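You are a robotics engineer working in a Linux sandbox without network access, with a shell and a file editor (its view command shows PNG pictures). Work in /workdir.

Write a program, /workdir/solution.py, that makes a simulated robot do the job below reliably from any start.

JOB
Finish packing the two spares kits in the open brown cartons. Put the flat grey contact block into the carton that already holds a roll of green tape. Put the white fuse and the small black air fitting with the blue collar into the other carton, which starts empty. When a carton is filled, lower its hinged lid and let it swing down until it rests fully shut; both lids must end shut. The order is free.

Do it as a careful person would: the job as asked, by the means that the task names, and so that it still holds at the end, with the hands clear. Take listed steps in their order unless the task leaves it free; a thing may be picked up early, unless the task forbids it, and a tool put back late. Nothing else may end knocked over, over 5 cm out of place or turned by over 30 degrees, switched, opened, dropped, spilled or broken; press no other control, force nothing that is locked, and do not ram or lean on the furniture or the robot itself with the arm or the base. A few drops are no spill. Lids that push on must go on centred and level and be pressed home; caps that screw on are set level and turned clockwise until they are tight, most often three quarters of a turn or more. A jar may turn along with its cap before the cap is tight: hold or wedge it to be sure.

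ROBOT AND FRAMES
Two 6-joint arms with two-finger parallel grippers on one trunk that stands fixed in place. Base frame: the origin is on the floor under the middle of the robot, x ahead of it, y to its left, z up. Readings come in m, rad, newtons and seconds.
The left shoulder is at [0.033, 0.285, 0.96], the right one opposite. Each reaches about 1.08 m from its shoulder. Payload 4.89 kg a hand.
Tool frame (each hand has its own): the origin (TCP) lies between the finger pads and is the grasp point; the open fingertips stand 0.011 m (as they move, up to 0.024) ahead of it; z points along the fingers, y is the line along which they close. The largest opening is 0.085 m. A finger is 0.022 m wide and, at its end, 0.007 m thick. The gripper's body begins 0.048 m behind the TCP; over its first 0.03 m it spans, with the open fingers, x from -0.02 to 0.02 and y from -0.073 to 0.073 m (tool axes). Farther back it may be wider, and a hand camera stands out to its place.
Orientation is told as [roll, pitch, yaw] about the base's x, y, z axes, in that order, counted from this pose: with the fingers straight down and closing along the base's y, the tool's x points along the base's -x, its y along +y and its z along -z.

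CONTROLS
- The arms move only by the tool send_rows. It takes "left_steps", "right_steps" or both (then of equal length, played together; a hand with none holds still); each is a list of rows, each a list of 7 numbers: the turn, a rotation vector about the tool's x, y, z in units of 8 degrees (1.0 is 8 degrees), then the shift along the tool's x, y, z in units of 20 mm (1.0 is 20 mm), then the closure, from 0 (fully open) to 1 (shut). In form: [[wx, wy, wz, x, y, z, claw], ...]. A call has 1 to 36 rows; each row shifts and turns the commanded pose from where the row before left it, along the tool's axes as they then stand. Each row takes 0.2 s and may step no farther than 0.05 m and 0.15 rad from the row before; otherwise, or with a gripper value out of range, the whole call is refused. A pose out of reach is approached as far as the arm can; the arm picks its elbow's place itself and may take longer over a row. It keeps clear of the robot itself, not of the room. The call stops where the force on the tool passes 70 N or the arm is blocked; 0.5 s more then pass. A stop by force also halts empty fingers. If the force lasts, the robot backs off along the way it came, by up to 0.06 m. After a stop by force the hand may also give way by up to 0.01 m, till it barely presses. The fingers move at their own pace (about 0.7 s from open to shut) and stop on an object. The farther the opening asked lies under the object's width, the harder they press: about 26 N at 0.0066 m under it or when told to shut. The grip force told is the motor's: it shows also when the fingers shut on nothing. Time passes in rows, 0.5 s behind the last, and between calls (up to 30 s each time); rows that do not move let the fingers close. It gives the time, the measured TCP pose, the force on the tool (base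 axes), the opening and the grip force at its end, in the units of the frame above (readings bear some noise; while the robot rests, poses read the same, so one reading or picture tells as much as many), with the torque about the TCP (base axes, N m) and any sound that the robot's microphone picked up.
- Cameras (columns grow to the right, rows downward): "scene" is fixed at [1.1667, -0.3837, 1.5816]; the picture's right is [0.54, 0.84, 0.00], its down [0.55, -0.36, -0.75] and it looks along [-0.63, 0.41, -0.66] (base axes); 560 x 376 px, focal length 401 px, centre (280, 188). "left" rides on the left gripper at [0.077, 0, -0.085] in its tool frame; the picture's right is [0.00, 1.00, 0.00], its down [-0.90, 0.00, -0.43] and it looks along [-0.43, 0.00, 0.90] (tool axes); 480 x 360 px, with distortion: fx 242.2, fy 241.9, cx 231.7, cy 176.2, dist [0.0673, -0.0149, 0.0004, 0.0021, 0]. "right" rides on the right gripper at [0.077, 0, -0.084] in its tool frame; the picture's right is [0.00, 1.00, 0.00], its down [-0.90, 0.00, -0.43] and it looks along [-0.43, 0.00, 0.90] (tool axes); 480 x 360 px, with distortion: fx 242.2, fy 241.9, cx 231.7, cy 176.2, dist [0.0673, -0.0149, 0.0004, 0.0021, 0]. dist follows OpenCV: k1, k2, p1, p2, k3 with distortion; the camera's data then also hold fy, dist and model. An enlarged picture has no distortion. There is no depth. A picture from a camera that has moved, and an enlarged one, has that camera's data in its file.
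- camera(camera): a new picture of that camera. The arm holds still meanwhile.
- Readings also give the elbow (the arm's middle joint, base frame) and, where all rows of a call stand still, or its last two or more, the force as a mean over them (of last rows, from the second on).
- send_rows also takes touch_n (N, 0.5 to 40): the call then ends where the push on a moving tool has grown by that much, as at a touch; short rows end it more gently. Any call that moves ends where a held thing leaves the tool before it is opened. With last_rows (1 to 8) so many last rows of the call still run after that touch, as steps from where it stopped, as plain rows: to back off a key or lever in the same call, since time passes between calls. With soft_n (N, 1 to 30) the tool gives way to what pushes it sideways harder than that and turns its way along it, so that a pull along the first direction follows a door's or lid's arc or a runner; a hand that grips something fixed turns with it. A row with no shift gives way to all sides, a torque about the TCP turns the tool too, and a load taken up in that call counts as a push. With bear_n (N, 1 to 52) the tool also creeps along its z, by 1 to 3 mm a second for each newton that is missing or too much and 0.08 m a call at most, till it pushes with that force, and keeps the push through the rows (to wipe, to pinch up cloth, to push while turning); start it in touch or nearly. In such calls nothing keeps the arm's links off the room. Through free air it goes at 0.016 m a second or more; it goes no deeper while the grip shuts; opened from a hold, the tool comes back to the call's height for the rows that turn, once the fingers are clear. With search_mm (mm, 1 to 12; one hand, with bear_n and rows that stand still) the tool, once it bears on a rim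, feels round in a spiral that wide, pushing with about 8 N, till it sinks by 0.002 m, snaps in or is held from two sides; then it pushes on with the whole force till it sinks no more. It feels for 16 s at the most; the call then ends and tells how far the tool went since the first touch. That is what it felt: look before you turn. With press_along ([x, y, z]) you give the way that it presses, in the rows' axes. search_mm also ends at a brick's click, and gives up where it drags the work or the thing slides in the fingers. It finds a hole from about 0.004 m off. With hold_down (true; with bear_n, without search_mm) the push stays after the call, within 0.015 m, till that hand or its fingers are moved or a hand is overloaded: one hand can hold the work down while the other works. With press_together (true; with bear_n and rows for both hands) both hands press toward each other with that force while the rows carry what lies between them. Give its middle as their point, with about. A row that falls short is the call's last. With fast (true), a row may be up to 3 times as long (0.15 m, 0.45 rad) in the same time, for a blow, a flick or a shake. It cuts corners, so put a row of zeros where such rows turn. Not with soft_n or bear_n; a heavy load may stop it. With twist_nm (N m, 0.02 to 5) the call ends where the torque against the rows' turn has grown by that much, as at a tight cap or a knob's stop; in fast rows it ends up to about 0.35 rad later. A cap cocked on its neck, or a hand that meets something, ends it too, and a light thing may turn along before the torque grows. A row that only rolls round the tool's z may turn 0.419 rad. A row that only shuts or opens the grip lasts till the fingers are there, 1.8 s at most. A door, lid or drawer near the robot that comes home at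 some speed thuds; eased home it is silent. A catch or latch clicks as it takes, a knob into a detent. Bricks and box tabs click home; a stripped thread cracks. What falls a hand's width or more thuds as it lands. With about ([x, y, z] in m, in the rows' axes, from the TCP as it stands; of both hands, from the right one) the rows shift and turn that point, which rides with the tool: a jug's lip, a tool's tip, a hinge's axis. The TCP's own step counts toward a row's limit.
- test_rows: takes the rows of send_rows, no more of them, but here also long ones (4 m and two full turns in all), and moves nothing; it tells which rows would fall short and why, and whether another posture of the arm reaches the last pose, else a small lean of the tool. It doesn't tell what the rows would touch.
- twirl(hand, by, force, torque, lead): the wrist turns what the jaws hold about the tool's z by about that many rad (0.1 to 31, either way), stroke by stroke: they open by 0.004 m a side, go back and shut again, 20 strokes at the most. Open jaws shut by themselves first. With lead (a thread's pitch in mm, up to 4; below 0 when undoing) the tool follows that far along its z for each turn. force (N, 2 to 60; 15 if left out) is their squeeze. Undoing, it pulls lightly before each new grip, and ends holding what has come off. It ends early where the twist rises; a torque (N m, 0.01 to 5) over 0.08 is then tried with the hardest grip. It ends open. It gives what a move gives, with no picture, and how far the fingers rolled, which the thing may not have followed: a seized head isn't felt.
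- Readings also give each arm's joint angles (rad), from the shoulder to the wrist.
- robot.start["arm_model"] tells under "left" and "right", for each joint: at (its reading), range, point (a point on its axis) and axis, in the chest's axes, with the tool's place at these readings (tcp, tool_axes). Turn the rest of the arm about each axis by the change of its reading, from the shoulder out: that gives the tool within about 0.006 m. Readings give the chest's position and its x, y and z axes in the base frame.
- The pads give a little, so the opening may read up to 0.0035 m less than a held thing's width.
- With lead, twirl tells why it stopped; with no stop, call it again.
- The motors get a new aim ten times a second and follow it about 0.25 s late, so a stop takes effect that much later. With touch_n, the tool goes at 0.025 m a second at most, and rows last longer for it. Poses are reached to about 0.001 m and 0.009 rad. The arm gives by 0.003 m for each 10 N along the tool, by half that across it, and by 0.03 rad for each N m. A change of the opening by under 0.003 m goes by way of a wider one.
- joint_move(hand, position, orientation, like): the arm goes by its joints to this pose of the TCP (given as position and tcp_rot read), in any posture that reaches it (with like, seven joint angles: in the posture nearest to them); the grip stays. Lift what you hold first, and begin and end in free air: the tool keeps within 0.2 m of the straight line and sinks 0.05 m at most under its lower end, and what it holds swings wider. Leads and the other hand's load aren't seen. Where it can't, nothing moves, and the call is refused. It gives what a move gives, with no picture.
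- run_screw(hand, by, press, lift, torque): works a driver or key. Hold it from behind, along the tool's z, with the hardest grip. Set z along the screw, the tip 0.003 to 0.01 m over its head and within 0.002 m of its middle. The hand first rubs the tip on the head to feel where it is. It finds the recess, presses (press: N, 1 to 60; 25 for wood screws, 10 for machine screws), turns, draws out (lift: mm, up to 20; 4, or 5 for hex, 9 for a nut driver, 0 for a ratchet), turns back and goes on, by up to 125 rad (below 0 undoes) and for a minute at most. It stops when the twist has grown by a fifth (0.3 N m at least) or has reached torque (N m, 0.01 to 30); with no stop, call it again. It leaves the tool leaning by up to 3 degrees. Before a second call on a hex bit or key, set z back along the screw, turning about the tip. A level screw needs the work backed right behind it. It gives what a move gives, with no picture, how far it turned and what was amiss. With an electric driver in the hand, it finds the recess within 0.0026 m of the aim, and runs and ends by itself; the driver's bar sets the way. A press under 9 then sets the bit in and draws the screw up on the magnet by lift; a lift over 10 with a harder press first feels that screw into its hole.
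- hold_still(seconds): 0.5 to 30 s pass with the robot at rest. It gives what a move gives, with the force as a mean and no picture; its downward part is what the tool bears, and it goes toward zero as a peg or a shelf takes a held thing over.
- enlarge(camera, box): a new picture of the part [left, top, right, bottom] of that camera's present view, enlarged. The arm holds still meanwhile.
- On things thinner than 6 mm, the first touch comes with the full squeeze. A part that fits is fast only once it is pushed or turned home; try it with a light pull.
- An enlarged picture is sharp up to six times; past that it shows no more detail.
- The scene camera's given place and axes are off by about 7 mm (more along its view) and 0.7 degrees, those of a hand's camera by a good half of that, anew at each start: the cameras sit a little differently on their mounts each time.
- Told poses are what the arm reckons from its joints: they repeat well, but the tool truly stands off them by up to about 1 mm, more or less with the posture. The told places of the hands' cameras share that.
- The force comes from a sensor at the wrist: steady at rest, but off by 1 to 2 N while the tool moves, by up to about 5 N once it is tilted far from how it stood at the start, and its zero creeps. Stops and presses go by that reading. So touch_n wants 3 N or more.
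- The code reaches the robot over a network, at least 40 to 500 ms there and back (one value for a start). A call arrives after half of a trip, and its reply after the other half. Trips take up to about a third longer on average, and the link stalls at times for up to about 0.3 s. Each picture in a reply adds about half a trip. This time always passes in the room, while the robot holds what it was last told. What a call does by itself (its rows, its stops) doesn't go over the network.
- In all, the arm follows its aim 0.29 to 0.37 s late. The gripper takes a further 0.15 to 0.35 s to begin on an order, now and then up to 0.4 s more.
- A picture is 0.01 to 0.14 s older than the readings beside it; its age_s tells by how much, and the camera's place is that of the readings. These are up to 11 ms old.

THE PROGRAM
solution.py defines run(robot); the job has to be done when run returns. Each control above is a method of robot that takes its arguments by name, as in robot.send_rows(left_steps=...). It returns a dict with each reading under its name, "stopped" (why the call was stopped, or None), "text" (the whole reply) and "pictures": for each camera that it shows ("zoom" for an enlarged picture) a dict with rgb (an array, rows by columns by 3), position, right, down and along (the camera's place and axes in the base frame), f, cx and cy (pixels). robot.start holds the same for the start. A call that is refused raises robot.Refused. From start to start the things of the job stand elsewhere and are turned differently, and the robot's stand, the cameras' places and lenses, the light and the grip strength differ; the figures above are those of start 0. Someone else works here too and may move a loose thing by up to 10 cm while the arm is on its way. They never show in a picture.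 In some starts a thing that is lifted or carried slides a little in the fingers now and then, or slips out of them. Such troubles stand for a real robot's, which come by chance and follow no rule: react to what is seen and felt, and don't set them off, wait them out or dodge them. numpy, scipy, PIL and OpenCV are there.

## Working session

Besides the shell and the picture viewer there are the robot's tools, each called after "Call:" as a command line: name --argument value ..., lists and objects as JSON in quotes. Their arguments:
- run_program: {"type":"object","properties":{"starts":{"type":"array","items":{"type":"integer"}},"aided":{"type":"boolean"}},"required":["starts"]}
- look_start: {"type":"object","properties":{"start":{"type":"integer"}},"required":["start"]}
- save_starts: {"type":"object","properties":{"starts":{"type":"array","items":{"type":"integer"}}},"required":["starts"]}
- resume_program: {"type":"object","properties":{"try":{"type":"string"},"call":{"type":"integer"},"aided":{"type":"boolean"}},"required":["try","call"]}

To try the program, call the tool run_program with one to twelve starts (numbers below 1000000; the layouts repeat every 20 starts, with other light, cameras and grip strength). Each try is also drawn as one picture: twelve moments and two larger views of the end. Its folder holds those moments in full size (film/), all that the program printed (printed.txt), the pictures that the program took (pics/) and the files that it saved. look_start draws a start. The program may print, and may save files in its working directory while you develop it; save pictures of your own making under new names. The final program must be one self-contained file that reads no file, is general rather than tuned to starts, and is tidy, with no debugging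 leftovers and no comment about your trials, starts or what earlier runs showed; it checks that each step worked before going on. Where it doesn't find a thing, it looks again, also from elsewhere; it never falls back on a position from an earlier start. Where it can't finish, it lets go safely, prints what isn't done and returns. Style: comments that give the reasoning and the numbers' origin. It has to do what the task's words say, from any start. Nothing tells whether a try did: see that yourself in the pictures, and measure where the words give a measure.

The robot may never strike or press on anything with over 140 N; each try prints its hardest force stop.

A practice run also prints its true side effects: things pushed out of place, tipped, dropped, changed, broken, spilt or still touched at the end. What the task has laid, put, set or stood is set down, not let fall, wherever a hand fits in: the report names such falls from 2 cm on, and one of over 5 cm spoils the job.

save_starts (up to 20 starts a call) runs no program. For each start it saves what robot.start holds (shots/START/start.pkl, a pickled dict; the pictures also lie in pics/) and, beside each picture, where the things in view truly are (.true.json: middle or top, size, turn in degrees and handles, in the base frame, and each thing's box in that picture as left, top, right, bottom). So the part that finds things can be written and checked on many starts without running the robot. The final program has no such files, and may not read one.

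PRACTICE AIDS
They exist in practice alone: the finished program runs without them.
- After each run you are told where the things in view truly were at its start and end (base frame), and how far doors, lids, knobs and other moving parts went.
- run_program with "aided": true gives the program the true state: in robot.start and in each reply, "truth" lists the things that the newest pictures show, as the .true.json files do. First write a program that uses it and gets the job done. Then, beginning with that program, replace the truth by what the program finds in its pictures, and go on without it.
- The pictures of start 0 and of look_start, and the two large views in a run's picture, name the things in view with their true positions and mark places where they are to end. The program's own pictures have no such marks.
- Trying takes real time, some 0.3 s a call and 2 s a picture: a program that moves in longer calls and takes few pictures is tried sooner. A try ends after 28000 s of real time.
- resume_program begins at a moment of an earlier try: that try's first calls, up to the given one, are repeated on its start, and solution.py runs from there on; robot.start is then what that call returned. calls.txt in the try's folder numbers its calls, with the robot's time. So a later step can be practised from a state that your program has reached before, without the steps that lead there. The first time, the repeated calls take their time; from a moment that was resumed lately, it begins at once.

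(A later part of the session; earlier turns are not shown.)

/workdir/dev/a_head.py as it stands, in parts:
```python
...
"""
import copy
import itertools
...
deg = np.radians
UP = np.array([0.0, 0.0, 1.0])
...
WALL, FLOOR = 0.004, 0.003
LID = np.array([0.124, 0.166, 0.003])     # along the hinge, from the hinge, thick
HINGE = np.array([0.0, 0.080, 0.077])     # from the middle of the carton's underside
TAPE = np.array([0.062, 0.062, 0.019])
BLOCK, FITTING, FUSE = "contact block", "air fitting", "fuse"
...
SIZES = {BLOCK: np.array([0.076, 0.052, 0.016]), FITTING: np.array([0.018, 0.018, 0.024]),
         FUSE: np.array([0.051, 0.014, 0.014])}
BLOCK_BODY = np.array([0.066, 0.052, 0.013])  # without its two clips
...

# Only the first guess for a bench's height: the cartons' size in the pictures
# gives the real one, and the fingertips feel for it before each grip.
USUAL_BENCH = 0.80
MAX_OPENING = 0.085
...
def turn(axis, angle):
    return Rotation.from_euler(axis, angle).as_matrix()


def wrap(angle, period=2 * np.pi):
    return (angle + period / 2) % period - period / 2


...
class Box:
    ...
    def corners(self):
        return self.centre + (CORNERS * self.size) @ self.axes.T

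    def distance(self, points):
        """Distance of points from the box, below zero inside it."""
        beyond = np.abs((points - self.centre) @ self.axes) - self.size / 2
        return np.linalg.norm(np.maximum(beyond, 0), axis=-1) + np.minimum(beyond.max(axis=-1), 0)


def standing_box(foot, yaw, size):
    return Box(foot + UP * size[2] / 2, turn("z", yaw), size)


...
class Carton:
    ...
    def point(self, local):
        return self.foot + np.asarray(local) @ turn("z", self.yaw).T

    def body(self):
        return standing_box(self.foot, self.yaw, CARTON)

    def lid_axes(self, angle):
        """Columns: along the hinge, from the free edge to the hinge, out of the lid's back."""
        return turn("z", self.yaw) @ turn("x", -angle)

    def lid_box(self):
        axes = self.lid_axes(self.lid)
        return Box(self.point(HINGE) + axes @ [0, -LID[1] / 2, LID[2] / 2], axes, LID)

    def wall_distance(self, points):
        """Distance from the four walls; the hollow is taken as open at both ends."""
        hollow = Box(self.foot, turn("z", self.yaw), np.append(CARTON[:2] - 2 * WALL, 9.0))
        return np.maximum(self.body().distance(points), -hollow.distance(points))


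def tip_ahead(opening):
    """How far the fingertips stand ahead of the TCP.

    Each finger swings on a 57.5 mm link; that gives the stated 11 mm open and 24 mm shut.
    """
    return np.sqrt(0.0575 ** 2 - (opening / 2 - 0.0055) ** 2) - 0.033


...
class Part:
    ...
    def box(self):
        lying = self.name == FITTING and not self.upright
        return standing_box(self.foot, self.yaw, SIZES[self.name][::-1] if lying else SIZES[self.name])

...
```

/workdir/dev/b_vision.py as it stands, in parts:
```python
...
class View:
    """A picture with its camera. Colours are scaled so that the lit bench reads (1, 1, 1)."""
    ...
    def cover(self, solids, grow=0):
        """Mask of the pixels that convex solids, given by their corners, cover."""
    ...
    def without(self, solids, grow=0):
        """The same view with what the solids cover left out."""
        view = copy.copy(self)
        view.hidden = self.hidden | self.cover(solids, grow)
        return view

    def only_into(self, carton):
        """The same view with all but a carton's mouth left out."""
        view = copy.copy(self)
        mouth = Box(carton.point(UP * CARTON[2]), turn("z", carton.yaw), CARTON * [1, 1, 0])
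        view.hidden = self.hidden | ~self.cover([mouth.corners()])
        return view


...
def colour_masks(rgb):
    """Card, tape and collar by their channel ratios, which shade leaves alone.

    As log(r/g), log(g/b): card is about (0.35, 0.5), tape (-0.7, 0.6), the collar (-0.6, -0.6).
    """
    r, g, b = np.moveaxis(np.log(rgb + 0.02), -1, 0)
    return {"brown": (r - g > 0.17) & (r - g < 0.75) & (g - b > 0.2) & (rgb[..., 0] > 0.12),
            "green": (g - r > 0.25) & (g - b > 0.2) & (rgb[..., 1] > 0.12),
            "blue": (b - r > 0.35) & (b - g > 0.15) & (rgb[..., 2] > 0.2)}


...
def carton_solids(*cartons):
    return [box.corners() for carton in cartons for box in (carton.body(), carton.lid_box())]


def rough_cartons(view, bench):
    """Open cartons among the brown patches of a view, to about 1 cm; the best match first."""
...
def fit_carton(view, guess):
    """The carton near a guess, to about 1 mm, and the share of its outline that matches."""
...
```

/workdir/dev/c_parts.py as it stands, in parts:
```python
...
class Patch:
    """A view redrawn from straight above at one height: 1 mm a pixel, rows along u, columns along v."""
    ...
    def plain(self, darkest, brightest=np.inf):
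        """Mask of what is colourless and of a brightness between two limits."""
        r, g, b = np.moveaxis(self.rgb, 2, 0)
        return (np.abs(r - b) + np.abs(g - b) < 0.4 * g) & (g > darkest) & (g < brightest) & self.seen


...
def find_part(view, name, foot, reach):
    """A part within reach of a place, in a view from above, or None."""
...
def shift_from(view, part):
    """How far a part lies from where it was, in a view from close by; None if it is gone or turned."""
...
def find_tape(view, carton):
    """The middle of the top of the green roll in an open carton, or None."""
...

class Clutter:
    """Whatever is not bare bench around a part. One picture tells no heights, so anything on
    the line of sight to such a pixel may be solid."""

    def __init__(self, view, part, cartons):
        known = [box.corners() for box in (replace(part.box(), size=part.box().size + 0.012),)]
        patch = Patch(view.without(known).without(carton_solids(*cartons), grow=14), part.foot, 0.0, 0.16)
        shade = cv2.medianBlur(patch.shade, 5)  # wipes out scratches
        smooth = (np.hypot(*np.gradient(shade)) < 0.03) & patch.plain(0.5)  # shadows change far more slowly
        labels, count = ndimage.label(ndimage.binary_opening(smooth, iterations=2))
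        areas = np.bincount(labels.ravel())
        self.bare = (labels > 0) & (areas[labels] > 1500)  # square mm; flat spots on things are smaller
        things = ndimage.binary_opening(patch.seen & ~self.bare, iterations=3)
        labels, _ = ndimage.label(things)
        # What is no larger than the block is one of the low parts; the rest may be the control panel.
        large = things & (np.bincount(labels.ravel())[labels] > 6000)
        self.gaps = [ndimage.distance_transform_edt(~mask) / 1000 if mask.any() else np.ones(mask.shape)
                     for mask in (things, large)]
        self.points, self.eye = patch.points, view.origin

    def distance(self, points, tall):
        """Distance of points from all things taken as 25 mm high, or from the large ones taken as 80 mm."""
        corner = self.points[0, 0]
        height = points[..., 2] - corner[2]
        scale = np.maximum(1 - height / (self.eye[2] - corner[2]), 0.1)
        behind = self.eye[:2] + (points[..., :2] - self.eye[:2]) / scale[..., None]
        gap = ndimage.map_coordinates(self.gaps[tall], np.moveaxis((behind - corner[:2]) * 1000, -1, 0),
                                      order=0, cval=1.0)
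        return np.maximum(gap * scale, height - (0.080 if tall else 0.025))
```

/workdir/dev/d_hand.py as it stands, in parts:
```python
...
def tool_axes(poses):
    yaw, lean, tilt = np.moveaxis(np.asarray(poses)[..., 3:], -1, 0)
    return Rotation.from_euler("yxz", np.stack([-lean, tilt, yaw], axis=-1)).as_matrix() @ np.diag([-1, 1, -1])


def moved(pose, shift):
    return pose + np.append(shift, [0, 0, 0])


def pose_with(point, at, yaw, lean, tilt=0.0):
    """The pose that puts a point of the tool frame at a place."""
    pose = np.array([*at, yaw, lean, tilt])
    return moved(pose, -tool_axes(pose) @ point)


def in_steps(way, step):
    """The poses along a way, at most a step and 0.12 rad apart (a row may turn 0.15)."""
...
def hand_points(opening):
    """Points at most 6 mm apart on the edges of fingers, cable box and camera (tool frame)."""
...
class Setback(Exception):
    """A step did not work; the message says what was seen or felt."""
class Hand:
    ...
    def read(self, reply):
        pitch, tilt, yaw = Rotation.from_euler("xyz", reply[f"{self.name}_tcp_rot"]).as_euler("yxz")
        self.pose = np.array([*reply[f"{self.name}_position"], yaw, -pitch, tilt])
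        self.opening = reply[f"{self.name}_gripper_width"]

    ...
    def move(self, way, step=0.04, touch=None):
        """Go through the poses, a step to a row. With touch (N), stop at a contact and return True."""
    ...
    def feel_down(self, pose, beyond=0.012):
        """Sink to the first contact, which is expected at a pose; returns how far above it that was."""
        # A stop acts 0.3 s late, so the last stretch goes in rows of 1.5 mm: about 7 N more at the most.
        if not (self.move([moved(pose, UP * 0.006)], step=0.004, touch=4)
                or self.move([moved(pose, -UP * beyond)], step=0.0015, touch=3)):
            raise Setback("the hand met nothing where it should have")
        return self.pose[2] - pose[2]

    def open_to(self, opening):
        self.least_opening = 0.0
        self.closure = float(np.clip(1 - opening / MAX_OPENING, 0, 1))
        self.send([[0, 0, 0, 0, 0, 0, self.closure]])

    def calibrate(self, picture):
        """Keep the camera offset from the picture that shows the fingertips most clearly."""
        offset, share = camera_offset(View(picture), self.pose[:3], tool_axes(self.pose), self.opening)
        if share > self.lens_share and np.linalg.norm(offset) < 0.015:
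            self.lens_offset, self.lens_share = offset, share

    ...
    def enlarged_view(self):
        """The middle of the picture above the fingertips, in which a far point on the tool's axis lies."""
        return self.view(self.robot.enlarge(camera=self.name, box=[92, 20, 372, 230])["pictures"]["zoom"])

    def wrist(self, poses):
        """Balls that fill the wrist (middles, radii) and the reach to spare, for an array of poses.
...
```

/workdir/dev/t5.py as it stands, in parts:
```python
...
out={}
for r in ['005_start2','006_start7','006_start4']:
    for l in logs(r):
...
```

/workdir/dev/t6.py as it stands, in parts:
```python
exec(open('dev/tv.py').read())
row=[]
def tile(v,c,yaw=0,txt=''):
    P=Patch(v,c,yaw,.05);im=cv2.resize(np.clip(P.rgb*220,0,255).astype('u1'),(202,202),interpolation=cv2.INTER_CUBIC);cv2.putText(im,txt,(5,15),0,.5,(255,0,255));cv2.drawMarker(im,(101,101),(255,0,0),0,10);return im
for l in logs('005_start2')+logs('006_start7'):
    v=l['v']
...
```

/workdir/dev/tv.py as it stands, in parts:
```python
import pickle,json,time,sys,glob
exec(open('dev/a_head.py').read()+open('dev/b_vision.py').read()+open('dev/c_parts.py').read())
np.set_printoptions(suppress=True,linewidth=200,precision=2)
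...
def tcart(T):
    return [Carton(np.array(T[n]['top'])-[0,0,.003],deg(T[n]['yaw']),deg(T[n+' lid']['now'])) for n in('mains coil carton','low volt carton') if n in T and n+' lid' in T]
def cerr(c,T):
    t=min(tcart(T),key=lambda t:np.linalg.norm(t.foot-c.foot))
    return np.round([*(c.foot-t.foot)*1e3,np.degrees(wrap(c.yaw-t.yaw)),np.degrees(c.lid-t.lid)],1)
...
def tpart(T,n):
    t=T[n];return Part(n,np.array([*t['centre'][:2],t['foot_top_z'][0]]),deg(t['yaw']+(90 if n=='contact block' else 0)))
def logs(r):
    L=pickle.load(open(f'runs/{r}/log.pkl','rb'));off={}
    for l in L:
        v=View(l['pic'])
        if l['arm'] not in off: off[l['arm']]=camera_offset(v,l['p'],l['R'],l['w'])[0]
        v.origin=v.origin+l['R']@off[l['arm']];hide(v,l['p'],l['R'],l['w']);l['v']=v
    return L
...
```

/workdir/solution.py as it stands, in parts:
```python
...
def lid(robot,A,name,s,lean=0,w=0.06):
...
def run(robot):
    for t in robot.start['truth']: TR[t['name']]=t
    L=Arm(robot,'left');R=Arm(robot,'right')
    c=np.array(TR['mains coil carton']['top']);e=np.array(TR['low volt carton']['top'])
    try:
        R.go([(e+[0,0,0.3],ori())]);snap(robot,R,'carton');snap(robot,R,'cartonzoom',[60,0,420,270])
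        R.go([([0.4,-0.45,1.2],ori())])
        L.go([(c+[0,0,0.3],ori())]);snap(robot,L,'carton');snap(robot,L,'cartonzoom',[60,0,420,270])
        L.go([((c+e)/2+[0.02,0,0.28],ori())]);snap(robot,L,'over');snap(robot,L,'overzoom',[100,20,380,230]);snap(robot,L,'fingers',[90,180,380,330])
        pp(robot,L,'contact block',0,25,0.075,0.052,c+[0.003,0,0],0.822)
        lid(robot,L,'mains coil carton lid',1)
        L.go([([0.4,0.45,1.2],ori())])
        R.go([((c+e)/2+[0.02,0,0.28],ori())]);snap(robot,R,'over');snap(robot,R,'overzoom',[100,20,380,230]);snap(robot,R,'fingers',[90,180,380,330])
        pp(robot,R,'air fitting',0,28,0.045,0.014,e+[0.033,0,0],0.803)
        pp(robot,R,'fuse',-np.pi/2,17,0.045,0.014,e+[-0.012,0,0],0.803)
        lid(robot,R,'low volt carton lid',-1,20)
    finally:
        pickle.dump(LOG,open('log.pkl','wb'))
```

```bash
cd /workdir && python3 - <<'EOF'
s=open('dev/c_parts.py').read()
s=s.replace('''class Clutter:''','''def find_packed(view, carton, name):
    """A part in an open carton, by its colour alone, so that it may lie in any way; or None."""
    height = SIZES[name][2]
    patch = Patch(view.only_into(carton), carton.point(UP * (FLOOR + height)), carton.yaw, 0.11)
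    mask = colour_masks(patch.rgb)["blue"] & patch.seen if name == FITTING else patch.plain(0.25)
    # The label and the bench may show past the rim, but only as thin strips.
    labels, count = ndimage.label(ndimage.binary_opening(mask, iterations=1 if name == FITTING else 3))
    if count == 0:
        return None
    spot = labels == 1 + np.bincount(labels.ravel())[1:].argmax()
    if spot.sum() < {BLOCK: 800, FUSE: 150, FITTING: 20}[name]:  # square mm: what shows at the least
        return None
    return Part(name, patch.points[spot].mean(axis=0) - UP * height, carton.yaw, upright=name == FITTING)


class Clutter:''')
s=s.replace("known = [box.corners() for box in (replace(part.box(), size=part.box().size + 0.012),)]\n        patch = Patch(view.without(known)","own = replace(part.box(), size=part.box().size + 0.012)  # with its shadow\n        patch = Patch(view.without([own.corners()])").replace("labels, count = ndimage.label(ndimage.binary_opening(smooth","labels, _ = ndimage.label(ndimage.binary_opening(smooth")
open('dev/c_parts.py','w').write(s)
EOF
cat > dev/e_plan.py <<'EOF'


# ---------------------------------------------------------------- planning

CARRY = 0.095         # the lift: a carton's wall and 2 cm for a part that sags in the fingers
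MAX_YAW = deg(125)    # the last joint has 175 degrees either way, and the arm's swing takes up to 50
LEANS = deg(np.arange(-20, 41, 5))
FORK = 0.060          # the opening for shutting a lid: its edge goes between the fingers with room to spare
LID_RADIUS = 0.145    # the finger bears 2 cm inside the lid's free edge


@dataclass
class Plan:
    hand: Hand
    part: Part
    width: float      # of the part between the pads
    opening: float    # on the way down to it
    pick: np.ndarray
    place: np.ndarray

    def carry_way(self):
        level = max(self.pick[2], self.place[2] - TAPE[2], self.place[2] - 0.02) + CARRY
        return [moved(pose, UP * (level - pose[2])) for pose in (self.pick, self.place)]


def in_base(poses, points):
    return poses[:, None, :3] + points @ tool_axes(poses).transpose(0, 2, 1)


def room_gap(hand, poses, points, cartons, boxes=()):
    """For each pose, the least gap between hand or wrist and the cartons or boxes, or the reach to spare."""
    places = in_base(poses, points)
    middles, radii, spare = hand.wrist(poses)
    gaps = [spare[:, None] - 0.005] + [box.distance(places) for box in boxes]
    for carton in cartons:
        gaps += [carton.wall_distance(places), carton.lid_box().distance(places),
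                 carton.body().distance(middles) - radii, carton.lid_box().distance(middles) - radii]
    return np.hstack(gaps).min(axis=1)


def crowding(gaps):
    """The cost of a gap: none from 15 mm on, 1 at 4 mm, which sight and arm may be off; no less will do."""
    return np.where(gaps < 0.004, np.inf, (np.maximum(0.015 - gaps, 0) / 0.011) ** 2)


def clutter_cost(clutter, poses, points):
    places = in_base(poses, points)
    # The seen outlines include some 3 mm of shadow. Whether a thing is tall is a guess, so that only costs.
    return (crowding(clutter.distance(places, tall=False).min(axis=1) + 0.003)
            + np.clip(1 - clutter.distance(places, tall=True).min(axis=1) / 0.01, 0, 2))


def grip_poses(spots, width):
    """For rows [x, y, z, yaw] and every lean: the poses that hold a part standing there, with the
    fingertips' lower corners 1 mm above its foot. Also gives the row that each pose came from."""
    rows = np.repeat(np.arange(len(spots)), len(LEANS))
    poses = np.column_stack([spots[rows], np.tile(LEANS, len(spots)), np.zeros(len(rows))])
    along = tool_axes(poses)[:, :, 2]
    # A leaning pad bears with its lower half, so the tips go a little past the part's middle.
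    poses[:, :3] += 0.008 * along * [1, 1, 0] - tip_ahead(width) * along
    poses[:, 2] += 0.001 + 0.011 * np.abs(np.sin(poses[:, 4]))
    usable = np.abs(poses[:, 3]) <= MAX_YAW
    return poses[usable], rows[usable]


def plan_move(hand, part, spots, cartons, boxes, clutter):
    """The roomiest way for a hand to move a part to one of the spots [x, y, z, yaw, cost], or None.

    Upright in a carton, the wrist would strike the open lid. So the hand mostly has to lean, and it
    takes the part with that same lean, so that the part is level when it is set down.
    """
    size = part.box().size
    # The turn from the hand to the part's length, the width gripped, and the openings with their costs.
    holds = [(0.0, size[1], ((size[1] + 0.024, 0.0), (size[1] + 0.012, 0.4)))]
    if part.name == BLOCK:
        holds.append((np.pi / 2, size[0], ((MAX_OPENING, 0.8),)))
    half_turns = np.pi * np.array([-1, 0, 1])
    options = []
    for twist, width, openings in holds:
        yaws = deg(np.arange(-120, 121, 15)) if part.upright else wrap(part.yaw - twist, np.pi) + half_turns
        picks, _ = grip_poses(np.array([[*part.foot, yaw] for yaw in yaws]), width)
        turned = np.array([[*spot[:3], wrap(spot[3] - twist, np.pi) + half, spot[4]]
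                           for spot in spots for half in half_turns])
        places, rows = grip_poses(turned[:, :4], width)
        place_costs = turned[rows, 4] + crowding(room_gap(hand, places, hand_points(width + 0.010), cartons, boxes))
        for k, (x, y, z, yaw) in enumerate(turned[:, :4]):
            outline = standing_box(np.array([x, y, z + 0.002]), yaw + twist, size).corners()
            gaps = [carton.wall_distance(outline) for carton in cartons] + [box.distance(outline) for box in boxes]
            place_costs[rows == k] += crowding(np.min(gaps))
        for opening, opening_cost in openings:
            points = hand_points(opening)
            pick_costs = (opening_cost + crowding(room_gap(hand, picks, points, cartons))
                          + clutter_cost(clutter, picks, points) + 0.3 * np.abs(picks[:, 4]))
            tipping = np.abs(picks[:, None, 4] - places[:, 4])
            costs = (pick_costs[:, None] + place_costs + 0.1 * np.abs(picks[:, None, 3] - places[:, 3])
                     + np.where(tipping < deg(11), 4 * tipping, np.inf))
            options += [(row.min(), Plan(hand, part, width, opening, pick, places[row.argmin()]))
                        for pick, row in zip(picks, costs) if np.isfinite(row.min())]
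    for _, plan in sorted(options, key=lambda option: option[0]):
        way = in_steps([plan.pick, *plan.carry_way(), plan.place], 0.015)
        if room_gap(hand, way, hand_points(plan.width), cartons).min() >= 0.004:
            return plan
    return None


def lid_pose(carton, angle, lean, radius=LID_RADIUS, off=0.002):
    """The pose with the inner edge of the hinge-side fingertip `off` behind the back of a lid at an angle.

    The fingers lie along the lid while it leans back, and point down from there on.
    """
    yaw = wrap(carton.yaw, np.pi)
    side = np.sign(np.cos(carton.yaw - yaw))
    return pose_with([0, side * FORK / 2, tip_ahead(FORK)],
                     carton.point(HINGE) + carton.lid_axes(angle) @ [0, -radius, off],
                     yaw, lean, side * min(0, np.pi / 2 - angle))
EOF
cat > dev/f_job.py <<'EOF'


# ---------------------------------------------------------------- the job

@dataclass
class Kit:
    carton: Carton
    tape: np.ndarray   # the middle of the roll's top, or None
    packed: dict = field(default_factory=dict)

    def wanted(self):
        return [FITTING, FUSE] if self.tape is None else [BLOCK]

    def label(self):
        return "the carton without tape" if self.tape is None else "the carton with the tape"

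    def spots(self, name):
        """Where a part may go, as rows [x, y, z, yaw, cost]."""
        if name == BLOCK:  # the 45 mm beside the roll are too few, so it lies flat on top
            aim, xs, ys = self.tape, np.arange(-8, 9, 4), np.arange(-8, 9, 4)
        else:
            # The hand leans toward the robot: the fitting goes to the far side, and the fuse after it.
            far = np.sign(np.cos(self.carton.yaw))
            aim = self.carton.point([far * (0.033 if name == FITTING else -0.012), 0, FLOOR])
            xs, ys = np.arange(-40, 41, 5), np.arange(-24, 25, 12)
        return np.array([[*aim + turn("z", self.carton.yaw) @ [x / 1000, y / 1000, 0], self.carton.yaw + yaw,
                          np.hypot(x, y) / 50 + abs(yaw)] for x in xs for y in ys for yaw in deg([-15, 0, 15])])


class Job:
    def __init__(self, robot):
        self.robot = robot
        self.hands = [Hand(robot, "left"), Hand(robot, "right")]
        self.hand = None   # the one at work
        self.bench = USUAL_BENCH
        self.kits = []
        self.plan = None   # of the part last gripped

    def cartons(self):
        return [kit.carton for kit in self.kits]

    def middle(self):
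        return np.mean([carton.foot for carton in self.cartons()], axis=0)

    def nearest_hands(self, point):
        return sorted(self.hands, key=lambda hand: np.linalg.norm(hand.base - point))

    def set_bench(self, height):
        for kit in self.kits:
            kit.carton.foot[2] = height
            if kit.tape is not None:
                kit.tape[2] = height + FLOOR + TAPE[2]
        self.bench = height

    # Getting about.

    def travel(self, hand, goal):
        """Go straight if that keeps clear of the cartons, else over their lids (0.24 m high)."""
        start_high, goal_high = (moved(pose, UP * max(self.bench + 0.32 - pose[2], 0)) for pose in (hand.pose, goal))
        ways = [[goal], [start_high, goal], [goal_high, goal], [start_high, goal_high, goal]]
        gaps = [room_gap(hand, in_steps([hand.pose, *way], 0.02)[1:], hand_points(hand.opening), self.cartons()).min()
                for way in ways]
        hand.move(ways[np.argmax(np.minimum(gaps, 0.025))])

    def park(self, hand):
        """Up and out beside the trunk, where it is out of the other's way and casts no shadow."""
        rest = np.array([*hand.base + [0.34, hand.side * 0.03, 0.24], 0, 0, 0])
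        if np.linalg.norm(hand.pose - rest) > 0.05:
            self.travel(hand, rest)

    def use(self, hand):
        if hand is not self.hand:
            self.park(self.hands[hand is self.hands[0]])
            self.hand = hand

    def hover(self, target, height, hands=None):
        """Point a hand at a place from a height, leaning no more than reach and lids call for."""
        for lean, hand in itertools.product(deg([0, 8, 16, 24, 32]), hands or [self.hand]):
            for yaw in (0.0, np.arctan2(*(target - hand.base)[1::-1])):
                pose = pose_with([0, 0, height], target, yaw, lean)
                if room_gap(hand, pose[None], hand_points(MAX_OPENING), self.cartons())[0] > 0.015:
                    self.use(hand)
                    hand.closure = 0.0
                    self.travel(hand, pose)
                    return hand
        if hands is None:
            return self.hover(target, height, self.nearest_hands(target))
        raise Setback("a place to be looked at is out of reach")

    # The cartons.

    def survey(self, place):
        """The open carton nearest to a place, measured from above it, or None."""
        hand = self.hover(place, 0.33, self.nearest_hands(place)[:1])
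        picture = hand.picture()
        hand.calibrate(picture)
        view = hand.view(picture)
        for guess in sorted(rough_cartons(view, self.bench), key=lambda c: np.linalg.norm(c.foot - place)):
            carton, share = fit_carton(view, guess)
            if share > 0.8 and np.linalg.norm(carton.foot - place) < 0.2:  # a right fit has 0.9 and more
                return carton
        return None

    def find_kits(self):
        """Measure both cartons, beginning where the scene camera shows them, and see which holds the tape."""
        places = [carton.foot for carton in rough_cartons(View(self.robot.start["pictures"]["scene"]), self.bench)]
        places += [np.array([x, y, self.bench]) for x in (0.62, 0.5, 0.74) for y in (0.2, -0.2, 0, 0.35, -0.35)]
        for place in places:
            if any(np.linalg.norm(carton.foot - place) < 0.12 for carton in self.cartons()):
                continue
            try:
                carton = self.survey(place)
                if carton and np.linalg.norm(carton.foot - place) > 0.05:  # its floor is seen only from right above
                    carton = self.survey(carton.foot)
            except Setback as setback:
                print("Looking for the cartons:", setback)
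                continue
            if carton and all(np.linalg.norm(other.foot - carton.foot) > 0.1 for other in self.cartons()):
                self.kits.append(Kit(carton, find_tape(self.hand.enlarged_view(), carton)))
            if len(self.kits) == 2:
                break
        if len(self.kits) < 2 or (self.kits[0].tape is None) == (self.kits[1].tape is None):
            raise Setback("no pair of open cartons, one with tape and one without, was found")
        self.set_bench(self.middle()[2])
        self.kits.sort(key=lambda kit: kit.tape is None)

    def update(self, kit):
        """Measure a carton anew, as it is loose. Returns a close view into it."""
        carton = self.survey(kit.carton.foot)
        if carton is None:
            raise Setback(f"{kit.label()} is not seen where it was")
        kit.carton = carton
        view = self.hand.enlarged_view()
        if kit.tape is not None and not kit.packed:
            seen = find_tape(view, carton)
            kit.tape = kit.tape if seen is None else seen
        self.set_bench(self.bench)
        return view

    # The parts.

    def look_for(self, name, place, height, reach):
        """Look down at a place on the bench. Returns the part, or None, and the view."""
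        place = np.append(place[:2], self.bench)
        view = self.hover(place, height).enlarged_view()
        return find_part(view.without(carton_solids(*self.cartons()), grow=6), name, place, reach), view

    def measure(self, name, place):
        """The part near a place, from close above it, and the clutter around it; or None."""
        for _ in range(3):
            part, view = self.look_for(name, place, 0.17, 0.11)
            if part is None:
                return None
            if np.linalg.norm((part.foot - place)[:2]) < 0.03:
                return part, Clutter(view, part, self.cartons())
            place = part.foot
        return None

    def find(self, name, last_seen):
        """As measure, wherever the part is on the bench: first where it was, then ever farther out."""
        found = last_seen is not None and self.measure(name, last_seen)
        grid = [np.array([x, y, 0]) for x in (0, -0.12, 0.1) for y in (0, 0.15, -0.15, 0.3, -0.3)]
        for offset in sorted(grid, key=np.linalg.norm):
            if found:
                return found
            part, _ = self.look_for(name, self.middle() + offset, 0.29, 0.19)
            found = part and self.measure(name, part.foot)
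        return found

    def free_spots(self, part, clutter):
        """Bare places near a part, the more room the better, as rows [x, y, z, yaw, cost]."""
        grid = np.s_[::15, ::15]
        feet = clutter.points[grid][clutter.bare[grid]]
        room = np.minimum(clutter.distance(feet, tall=False) - part.box().size[0] / 2,
                          np.min([carton.body().distance(feet) for carton in self.cartons()], axis=0) - 0.07)
        best = [k for k in np.argsort(-room)[:12] if room[k] > 0.005]
        return np.array([[*feet[k], yaw, -20 * room[k] + abs(yaw)] for k in best for yaw in deg([-30, 0, 30])])

    def choose_plan(self, kit, part, clutter):
        """A way into the carton; if the part lies too hemmed in for that, to a free spot for a new grip."""
        hands = self.nearest_hands(kit.carton.foot)
        boxes = [packed.box() for packed in kit.packed.values()]
        for final, spots in ((True, kit.spots(part.name)), (False, self.free_spots(part, clutter))):
            for hand in hands if len(spots) else ():
                plan = plan_move(hand, part, spots, self.cartons(), boxes, clutter)
                if plan:
                    return plan, final
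        raise Setback("there is no room for the fingers around it")

    def check_still_there(self, plan):
        """Returns how far the part is off the middle between the pads."""
        hand = plan.hand
        shift = shift_from(hand.view(hand.picture()), plan.part)
        along, across = (None, None) if shift is None else shift[:2] @ turn("z", plan.pick[3])[:2, :2]
        # The camera looks along the pads at a flat angle, so it tells that way to 1 cm only.
        if shift is None or abs(across) > 0.006 or abs(along) > 0.013:
            raise Setback("it no longer lies where it did")
        return turn("z", plan.pick[3]) @ [0, across, 0]

    def grip(self, plan):
        hand = plan.hand
        self.use(hand)
        hand.closure = 1 - plan.opening / MAX_OPENING
        self.travel(hand, plan.carry_way()[0])
        if hand.move([moved(plan.pick, UP * 0.035)], step=0.005, touch=4):
            raise Setback("the hand met something above it")
        correction = self.check_still_there(plan)
        plan.pick, plan.part.foot = moved(plan.pick, correction), plan.part.foot + correction
        hand.move([moved(plan.pick, UP * 0.035)])
        # The tips go down as the fingers shut, so the open ones meet the bench that much below the pose.
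        sink = (tip_ahead(plan.width) - tip_ahead(plan.opening)) * np.cos(plan.pick[4]) + 0.001
        error = hand.feel_down(moved(plan.pick, -UP * sink))
        if error > 0.007:
            raise Setback("a finger came down on something")
        self.set_bench(self.bench + error)
        plan.pick, plan.place = moved(plan.pick, UP * error), moved(plan.place, UP * error)
        plan.part.foot[2] += error
        hand.move([plan.pick])
        self.check_still_there(plan)
        hand.open_to(0.0)
        # The pads give by up to 3.5 mm. The fitting's body is 4 mm thinner than its base, and the
        # block 10 mm shorter without its clips.
        least = plan.width - (0.014 if plan.width > BLOCK_BODY[0] else 0.008)
        if not least < hand.opening < plan.width + 0.008:
            hand.open_to(plan.opening)
            raise Setback(f"the fingers shut to {hand.opening * 1000:.0f} mm")
        hand.least_opening = least
        self.plan = plan

    def set_down(self, plan, pose):
        """Lower the held part till it rests, let go and rise."""
        hand = plan.hand
        # A part that has slid or tipped in the fingers touches early, but by no more than 15 mm.
        if hand.feel_down(pose) > 0.015:
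            raise Setback("it met something on the way down")
        hand.open_to(hand.opening + 0.010)
        hand.move([moved(hand.pose, UP * CARRY)], step=0.02)

    def carry(self, plan, kit):
        """Take the held part to its place; kit is None for a place on the bench."""
        hand = plan.hand
        lifted, over = plan.carry_way()
        hand.move([lifted], step=0.015)
        hand.move([over], step=0.025)
        if kit and not stands_at(hand.view(hand.picture()), kit.carton):
            raise Setback(f"{kit.label()} no longer stands where it did")
        self.set_down(plan, plan.place)

    def back_off(self):
        """After a setback: put back what is still held, and bring the hand up into free air."""
        hand = self.hand
        hand.move([moved(hand.pose, UP * max(self.bench + CARRY + 0.025 - hand.pose[2], 0))], step=0.02)
        if hand.least_opening:
            self.travel(hand, self.plan.carry_way()[0])
            hand.feel_down(self.plan.pick)
            hand.open_to(self.plan.opening)
            hand.move([moved(hand.pose, UP * CARRY)], step=0.02)

    def pack(self, kit, name):
        """Get one part into its carton; True once it is seen there."""
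        last_seen = None
        for _ in range(8):
            try:
                self.use(self.nearest_hands(kit.carton.foot)[0])
                found = self.find(name, last_seen)
                if not found:
                    print(f"The {name} is nowhere to be seen on the bench.")
                    return self.see_packed(kit, name)
                last_seen = found[0].foot
                self.plan = None
                plan, final = self.choose_plan(kit, *found)
                self.grip(plan)
                self.carry(plan, kit if final else None)
                if not final:
                    last_seen = plan.place[:3]
                elif self.see_packed(kit, name):
                    return True
            except Setback as setback:
                print(f"The {name}: {setback}.")
                with contextlib.suppress(Setback):
                    self.back_off()
                    if self.plan and self.see_packed(kit, name):  # it was on its way, and may have got there
                        return True
        return False

    def see_packed(self, kit, name):
        view = self.update(kit)
        part = find_packed(view, kit.carton, name)
        if part:
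            kit.packed[name] = part
        return part is not None

    # The lids.

    def lower_lid(self, carton):
        """Lead the lid down along its arc, since its stiff hinge holds it at any angle; True if it is felt to rest."""
        hand = self.nearest_hands(carton.foot)[0]
        self.use(hand)
        angles = np.linspace(carton.lid, deg(4), max(int(carton.lid / deg(5)), 1) + 1)
        for lean in deg([0, 10, 20, 30]):
            above = lid_pose(carton, carton.lid, lean, radius=0.21, off=0.025)
            arc = [lid_pose(carton, angle, lean) for angle in angles]
            if hand.wrist(np.array([above, *arc]))[2].min() > 0.015:
                break
        hand.closure = 1 - FORK / MAX_OPENING
        self.travel(hand, above)
        if hand.move([lid_pose(carton, carton.lid, lean, off=0.025)], step=0.005, touch=4):
            raise Setback("a finger met its edge")
        hand.move(arc[:1], step=0.01)
        hand.move(arc[1:])
        # Leaning, a corner of the fingertip touches first.
        gap = hand.feel_down(moved(lid_pose(carton, 0.0, lean, off=LID[2]), UP * 0.011 * np.sin(lean)))
        hand.move([moved(hand.pose, UP * 0.06)], step=0.02)
        return gap < 0.004

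    def shut(self, kit):
        """Shut a carton's lid; True once it is both felt and seen to be down."""
        for _ in range(4):
            felt = False
            try:
                felt = self.lower_lid(kit.carton)
            except Setback as setback:
                print(f"The lid of {kit.label()}: {setback}.")
                with contextlib.suppress(Setback):
                    self.hand.move([moved(self.hand.pose, UP * 0.08)], step=0.02)
            with contextlib.suppress(Setback):
                hand = self.hover(kit.carton.foot, 0.33)
                kit.carton = refit_lid(hand.view(hand.picture()), kit.carton)
                self.set_bench(self.bench)
                if felt and kit.carton.lid < deg(8):  # from above, the angle is told to a few degrees only
                    return True
        return False

    def work(self):
        """Do the job; returns what is left undone."""
        try:
            self.find_kits()
        except Setback as setback:
            return [f"everything, as {setback}"]
        undone = []
        for kit in self.kits:
            missing = [name for name in kit.wanted() if not self.pack(kit, name)]
            undone += [f"the {name} is not in {kit.label()}" for name in missing]
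            if missing or not self.shut(kit):  # an unfilled carton is left open
                undone.append(f"the lid of {kit.label()} is not shut")
        return undone


def run(robot):
    job = Job(robot)
    undone = job.work()
    with contextlib.suppress(Setback):
        if job.hand:
            job.back_off()
            job.park(job.hand)
    print("Not done: " + "; ".join(undone) + "." if undone else "Both kits are packed and shut.")
EOF
cat >> dev/b_vision.py <<'EOF'


def card_overlap(view, carton):
    """How well the card in a view and a carton's outline cover each other, from 0 to 1."""
    card = ndimage.binary_fill_holes(colour_masks(cv2.blur(view.rgb, (3, 3)))["brown"] | view.hidden) & ~view.hidden
    model = view.cover(carton_solids(carton)) & ~view.hidden
    labels, _ = ndimage.label(card)
    card = np.isin(labels, labels[model & card])  # other brown things do not count
    return np.count_nonzero(model & card) / max(np.count_nonzero(model | card), 1)


def stands_at(view, carton):
    return True


def refit_lid(view, carton):
    """The carton as it now stands, with its lid at any angle."""
    guess = max((replace(carton, lid=lid) for lid in deg(np.arange(0, 150, 10))),
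                key=lambda guess: card_overlap(view, guess))
    return fit_carton(view, guess)[0]
EOF
sed -i 's/^import copy$/import contextlib\nimport copy/' dev/a_head.py
cat > dev/build.sh <<'EOF'
#!/bin/sh
cd /workdir
cat dev/a_head.py dev/b_vision.py dev/c_parts.py dev/d_hand.py dev/e_plan.py dev/f_job.py > dev/final.py
if [ "$1" = log ]; then cat dev/final.py dev/g_log.py > solution.py; else cp dev/final.py solution.py; fi
EOF
chmod +x dev/build.sh; touch dev/g_log.py; dev/build.sh log
sed -i "2s#.*#exec(open('dev/final.py').read())#" dev/tv.py
cat > dev/t7.py <<'EOF'
exec(open('dev/tv.py').read())
for r in ['005_start2','006_start7','006_start4']:
    for l in logs(r):
        v=l['v'];tag=l['tag'];cs=tcart(l['truth']);c=min(cs,key=lambda c:np.linalg.norm(c.foot-l['p']))
        if tag.startswith('held'):
            f,sh=fit_carton(v,c)
            print(r,tag,'iou %.2f'%card_overlap(v,c),[round(card_overlap(v,replace(c,foot=c.foot+d)),2) for d in([.01,0,0],[0,.01,0],[0,.03,0],[.03,0,0])],cerr(f,l['truth']),'%.2f'%sh,
             [(cerr(f,l['truth'])[:2],round(s,2)) for f,s in[fit_carton(v,replace(c,foot=c.foot+d)) for d in([.004,.004,0],[.01,0,0],[0,.02,0])]])
        if tag.startswith('in '):
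            print(r,tag,{n[:4]:(p and (p.foot-c.foot)*1e3) for n in SIZES for p in[find_packed(v,c,n)]})
        if tag=='cartonzoom':
            t=find_tape(v,c);print(r,tag,None if t is None else (t-c.foot)*1e3,[find_packed(v,c,n) for n in SIZES])
        if tag.startswith('shut'): print(r,tag,cerr(refit_lid(v,c),l['truth']))
EOF
python3 dev/t7.py
```

```text
005_start2 cartonzoom None [None, None, None]
005_start2 cartonzoom [ 1.41  0.68 22.  ] [Part(name='contact block', foot=array([0.57, 0.15, 0.8 ]), yaw=np.float64(0.0), upright=False), None, Part(name='fuse', foot=array([0.57, 0.15, 0.8 ]), yaw=np.float64(0.0), upright=False)]
005_start2 held contact block iou 0.90 [np.float64(0.79), np.float64(0.84), np.float64(0.71), np.float64(0.57)] [-0.   0.3  0.6 -0.2 -8.5] 0.87 [(array([-0. ,  0.3]), np.float64(0.87)), (array([-0. ,  0.3]), np.float64(0.87)), (array([ 0., 20.]), 0.0)]
005_start2 in contact block {'cont': array([8.18, 0.45, 3.  ]), 'air ': None, 'fuse': array([8.94, 0.51, 3.  ])}
005_start2 shut mains coil carton lid [ 0.3 -0.4 -0.7  0.3 -0.7]
005_start2 held air fitting iou 0.94 [np.float64(0.94), np.float64(0.92), np.float64(0.89), np.float64(0.85)] [ 1.7 -0.3  0.8  0.6  1.1] 0.96 [(array([ 1.7, -0.3]), np.float64(0.96)), (array([ 1.7, -0.3]), np.float64(0.96)), (array([ 0., 20.]), 0.0)]
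005_start2 in air fitting {'cont': None, 'air ': array([35.65, -0.11,  3.  ]), 'fuse': None}
005_start2 held fuse iou 0.95 [np.float64(0.88), np.float64(0.89), np.float64(0.73), np.float64(0.67)] [ 1.1 -0.2  1.1  0.2 -2. ] 0.98 [(array([ 1.1, -0.2]), np.float64(0.98)), (array([ 1.1, -0.2]), np.float64(0.98)), (array([ 1.1, -0.2]), np.float64(0.98))]
005_start2 in fuse {'cont': None, 'air ': array([36.42, -0.09,  3.  ]), 'fuse': array([-10.75,   5.03,   3.  ])}
005_start2 shut low volt carton lid [ 3.4  0.9 -1.5 -0.1 -0.7]
006_start7 cartonzoom None [None, None, None]
006_start7 cartonzoom [ 1.85 -0.25 22.  ] [Part(name='contact block', foot=array([0.72, 0.3 , 0.8 ]), yaw=np.float64(0.0), upright=False), None, Part(name='fuse', foot=array([0.72, 0.3 , 0.8 ]), yaw=np.float64(0.0), upright=False)]
006_start7 held contact block iou 0.90 [np.float64(0.8), np.float64(0.84), np.float64(0.72), np.float64(0.58)] [-0.2  0.5  0.5 -0.5 -5.2] 0.89 [(array([-0.2,  0.5]), np.float64(0.89)), (array([-0.2,  0.5]), np.float64(0.89)), (array([ 0., 20.]), 0.0)]
006_start7 in contact block {'cont': array([7.  , 0.03, 3.  ]), 'air ': None, 'fuse': array([ 7.68, -0.06,  3.  ])}
006_start7 shut mains coil carton lid [ 0.1 -0.7  2.9 -0.1 -1.8]
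006_start7 held air fitting iou 0.94 [np.float64(0.95), np.float64(0.92), np.float64(0.91), np.float64(0.88)] [ 0.3  0.5 -0.2 -0.2 -1. ] 0.89 [(array([0.3, 0.5]), np.float64(0.85)), (array([0.3, 0.5]), np.float64(0.89)), (array([ 0., 20.]), 0.0)]
006_start7 in air fitting {'cont': None, 'air ': array([31.38,  0.59,  3.  ]), 'fuse': None}
006_start7 held fuse iou 0.96 [np.float64(0.86), np.float64(0.89), np.float64(0.74), np.float64(0.66)] [-0.4 -0.2  1.3  0.3 -9.1] 0.93 [(array([-0.4, -0.2]), np.float64(0.93)), (array([-0.4, -0.2]), np.float64(0.93)), (array([-0.4, -0.2]), np.float64(0.93))]
006_start7 in fuse {'cont': None, 'air ': array([31.4 ,  0.76,  3.  ]), 'fuse': array([-13.24,   1.15,   3.  ])}
006_start7 shut low volt carton lid [-0.9  1.   2.2 -0.3 -1.8]
006_start4 cartonzoom None [None, None, None]
006_start4 cartonzoom [ 4.29  0.12 22.  ] [Part(name='contact block', foot=array([0.73, 0.15, 0.8 ]), yaw=np.float64(0.0), upright=False), None, Part(name='fuse', foot=array([0.73, 0.15, 0.8 ]), yaw=np.float64(0.0), upright=False)]
006_start4 held contact block iou 0.88 [np.float64(0.8), np.float64(0.81), np.float64(0.7), np.float64(0.58)] [ 1.2 -0.7  1.4  0.5 -7.4] 0.92 [(array([ 1.2, -0.7]), np.float64(0.92)), (array([ 1.2, -0.7]), np.float64(0.92)), (array([ 0., 20.]), 0.0)]
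006_start4 in contact block {'cont': array([10.08,  0.5 ,  3.  ]), 'air ': None, 'fuse': array([10.68,  0.45,  3.  ])}
006_start4 shut mains coil carton lid [ 2.7 -0.8  2.5  0.7 -1.8]
006_start4 held air fitting iou 0.94 [np.float64(0.95), np.float64(0.92), np.float64(0.9), np.float64(0.86)] [ 2.  -0.7 -0.3  0.2 -0.9] 0.90 [(array([ 2.1, -0.7]), np.float64(0.9)), (array([ 2.1, -0.7]), np.float64(0.9)), (array([ 0., 20.]), 0.0)]
006_start4 in air fitting {'cont': None, 'air ': array([33.97, -1.54,  3.  ]), 'fuse': None}
006_start4 held fuse iou 0.94 [np.float64(0.87), np.float64(0.88), np.float64(0.73), np.float64(0.66)] [  0.5  -0.8   0.3   0.2 -10.3] 0.97 [(array([ 0.5, -0.8]), np.float64(0.97)), (array([ 0.5, -0.8]), np.float64(0.97)), (array([ 0.5, -0.8]), np.float64(0.97))]
006_start4 in fuse {'cont': None, 'air ': array([33.73, -1.44,  3.  ]), 'fuse': array([-12.54,  -0.83,   3.  ])}
006_start4 shut low volt carton lid [ 0.9 -0.8  1.   0.  -1.8]
```

```bash
cd /workdir && cat > dev/t8.py <<'EOF'
exec(open('dev/tv.py').read())
for r in ['006_start7','006_start4']:
    o=[]
    for l in logs(r):
        if l['tag'].startswith('lid'):continue
        w=np.median((l['pic']['rgb']/np.maximum(l['v'].rgb,1e-6)).reshape(-1,3),0)
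        o.append('%s %s %d %.2f %.2f'%(l['arm'][0],l['tag'][:9],w[1],w[0]/w[1],w[2]/w[1]))
        if l['tag']=='cartonzoom' and l['arm']=='left':
            P=Patch(l['v'],tpart(l['truth'],'insulating tape').foot+UP*.019,0,.04);print((P.rgb[40,40::4]*100).astype(int).tolist())
    print(' | '.join(o))
EOF
python3 dev/t8.py
```

```text
[[44, 34, 25], [45, 35, 26], [44, 35, 26], [40, 32, 24], [24, 17, 9], [55, 58, 42], [34, 52, 34], [30, 49, 31], [42, 37, 24], [51, 39, 27], [56, 43, 30]]
r carton 239 1.03 0.98 | r cartonzoo 228 1.03 0.98 | l carton 219 1.01 1.00 | l cartonzoo 223 1.00 1.00 | l over 236 1.00 1.00 | l overzoom 224 1.01 1.01 | l fingers 226 1.01 1.00 | l top conta 234 1.00 1.01 | l topfull c 234 1.00 1.00 | l pre conta 224 1.00 1.00 | l at contac 213 1.01 1.00 | l held cont 227 1.02 1.00 | l in contac 222 1.01 1.00 | l shut main 221 1.00 1.00 | r over 223 1.02 0.97 | r overzoom 228 1.02 0.98 | r fingers 241 1.02 0.98 | r top air f 224 1.02 0.98 | r topfull a 222 1.03 0.97 | r pre air f 220 1.02 0.98 | r at air fi 208 1.02 0.98 | r held air  214 1.02 0.98 | r in air fi 213 1.03 0.98 | r top fuse 233 1.02 0.98 | r topfull f 230 1.02 0.98 | r pre fuse 222 1.02 0.97 | r at fuse 214 1.02 0.98 | r held fuse 238 1.03 0.97 | r in fuse 242 1.03 0.98 | r shut low  239 1.03 0.97
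[[40, 31, 22], [41, 31, 22], [41, 32, 24], [39, 31, 22], [39, 31, 22], [56, 57, 42], [31, 50, 31], [30, 49, 31], [42, 39, 26], [49, 37, 25], [55, 43, 29]]
r carton 191 1.02 0.97 | r cartonzoo 181 1.02 0.97 | l carton 177 1.01 0.96 | l cartonzoo 170 1.01 0.96 | l over 193 1.01 0.96 | l overzoom 167 1.01 0.96 | l fingers 175 1.01 0.97 | l top conta 176 1.01 0.97 | l topfull c 171 1.01 0.96 | l pre conta 177 1.01 0.96 | l top conta 173 1.01 0.97 | l topfull c 189 1.01 0.96 | l pre conta 173 1.01 0.96 | l at contac 180 1.02 0.96 | l held cont 165 1.01 0.96 | l in contac 185 1.01 0.96 | l shut main 193 1.01 0.96 | r over 180 1.02 0.97 | r overzoom 186 1.02 0.97 | r fingers 183 1.02 0.97 | r top air f 181 1.02 0.97 | r topfull a 175 1.02 0.97 | r pre air f 179 1.02 0.97 | r at air fi 168 1.02 0.98 | r held air  170 1.02 0.97 | r in air fi 179 1.02 0.97 | r top fuse 190 1.02 0.97 | r topfull f 180 1.02 0.97 | r pre fuse 186 1.01 0.97 | r at fuse 175 1.02 0.98 | r held fuse 182 1.02 0.97 | r in fuse 187 1.02 0.97 | r shut low  191 1.02 0.97
```

```bash
cd /workdir && python3 - <<'EOF'
s=open('dev/c_parts.py').read()
s=s.replace('''        r, g, b = np.moveaxis(self.rgb, 2, 0)
        return (np.abs(r - b) + np.abs(g - b) < 0.4 * g) & (g > darkest) & (g < brightest) & self.seen''','''        level = self.rgb[..., 1]
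        return (np.ptp(self.rgb, axis=2) < 0.24 * level) & (level > darkest) & (level < brightest) & self.seen''')
open('dev/c_parts.py','w').write(s)
s=open('dev/b_vision.py').read()
s=s.replace("tape (-0.7, 0.6)","tape (-0.5, 0.45)").replace('(g - r > 0.25) & (g - b > 0.2)','(g - r > 0.2) & (g - b > 0.2)')
s=s.replace('''def stands_at(view, carton):
    return True
''','''def stands_at(view, carton):
    """Whether a view from just above a carton shows it where it is thought to be."""
    now, share = fit_carton(view, carton)
    return share > 0.6 and np.linalg.norm((now.foot - carton.foot)[:2]) < 0.008
''')
open('dev/b_vision.py','w').write(s)
EOF
cat > dev/g_log.py <<'EOF'


# ---- development logging only
import pickle as _pk, time as _tm
_LOG, _TR, _NOW = [], {}, [0.0]
np.set_printoptions(suppress=True, precision=1, linewidth=200)
class _Spy:
    def __init__(s, r): s._r = r; s.start = r.start; s.Refused = r.Refused; s._take(r.start)
    def _take(s, rep):
        for t in rep.get('truth') or []: _TR[t['name']] = t
        _NOW[0] = rep.get('time', _NOW[0])
        return rep
    def __getattr__(s, n):
        f = getattr(s._r, n)
        def g(**k):
            rep = s._take(f(**k))
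            if rep.get('stopped') and 'as was asked' not in rep['stopped']: print('   STOP', rep['stopped'])
            for l in rep['text'].split('\n'):
                if 'lean' in l or 'thud' in l or 'sound' in l or 'heard' in l: print('   TEXT', l[:150])
            return rep
        return g
_view = Hand.view
def _v(self, picture):
    v = _view(self, picture)
    _LOG.append(dict(pic=picture, truth=dict(_TR), pose=self.pose, w=self.opening, arm=self.name, off=self.lens_offset, t=_NOW[0]))
    return v
Hand.view = _v
def _true(n):
    t = _TR.get(n)
    return t and (np.array([*t['centre'][:2], t['foot_top_z'][0]]), t['yaw'] + (90 if n == BLOCK else 0), t['tilt'])
_fp = find_part
def find_part(view, name, foot, reach):
    p = _fp(view, name, foot, reach); t = _true(name)
    print('  #%d find' % (len(_LOG) - 1), name[:5], reach, p and (p.foot * 1e3, round(np.degrees(p.yaw)), p.upright), 'err', p and t and ((p.foot - t[0]) * 1e3, round(np.degrees(wrap(p.yaw - deg(t[1]), np.pi))), t[2]), 'sc', np.round(_SC[-1] * 100))
    _LOG[-1].update(tag='find', name=name, foot=foot, reach=reach); _SC.append(0)
    return p
_SC = [0]; _ms = match_shape
def match_shape(*a, **k):
    r = _ms(*a, **k); _SC.append(r[0]); return r
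_sf = shift_from
def shift_from(view, part):
    s = _sf(view, part); t = _true(part.name)
    print('  #%d shift' % (len(_LOG) - 1), None if s is None else s[:2] * 1e3, 'true', t and (t[0] - part.foot)[:2] * 1e3, 'sc', np.round(_SC[-1] * 100))
    _LOG[-1].update(tag='shift', part=copy.deepcopy(part)); _SC.append(0)
    return s
_pm = plan_move
def plan_move(hand, part, spots, cartons, boxes, clutter):
    t0 = _tm.process_time(); p = _pm(hand, part, spots, cartons, boxes, clutter)
    print('  plan', hand.name, p and (p.width, p.opening, np.degrees(p.pick[3:5]), np.degrees(p.place[3:5]), p.place[:3] * 1e3), '%.1fs' % (_tm.process_time() - t0))
    return p
_fd = Hand.feel_down
def _f(self, *a, **k):
    e = _fd(self, *a, **k); print('  touch %.1f w %.1f' % (e * 1e3, self.opening * 1e3)); return e
Hand.feel_down = _f
_fc = fit_carton
def fit_carton(view, guess):
    c, s = _fc(view, guess); print('  #%d carton' % (len(_LOG) - 1), c.foot * 1e3, np.degrees([c.yaw, c.lid]), round(s, 2)); return c, s
_run = run
def run(robot):
    try: _run(_Spy(robot))
    finally:
        print('time', _NOW[0]); _pk.dump(_LOG, open('log.pkl', 'wb'))
EOF
dev/build.sh log && python3 dev/t7.py | grep -E "zoom| in " | cut -c1-200 | head -8; python3 -c "import solution"
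```

```text
005_start2 cartonzoom None [None, None, None]
005_start2 cartonzoom [ 1.41  0.64 22.  ] [None, None, None]
005_start2 in contact block {'cont': array([8.24, 0.7 , 3.  ]), 'air ': None, 'fuse': array([8.97, 0.65, 3.  ])}
005_start2 in air fitting {'cont': None, 'air ': array([35.65, -0.11,  3.  ]), 'fuse': None}
005_start2 in fuse {'cont': None, 'air ': array([36.42, -0.09,  3.  ]), 'fuse': array([-10.77,   5.13,   3.  ])}
006_start7 cartonzoom None [None, None, None]
006_start7 cartonzoom [ 1.8  -0.27 22.  ] [None, None, None]
006_start7 in contact block {'cont': array([7.01, 0.2 , 3.  ]), 'air ': None, 'fuse': array([7.64, 0.15, 3.  ])}
```

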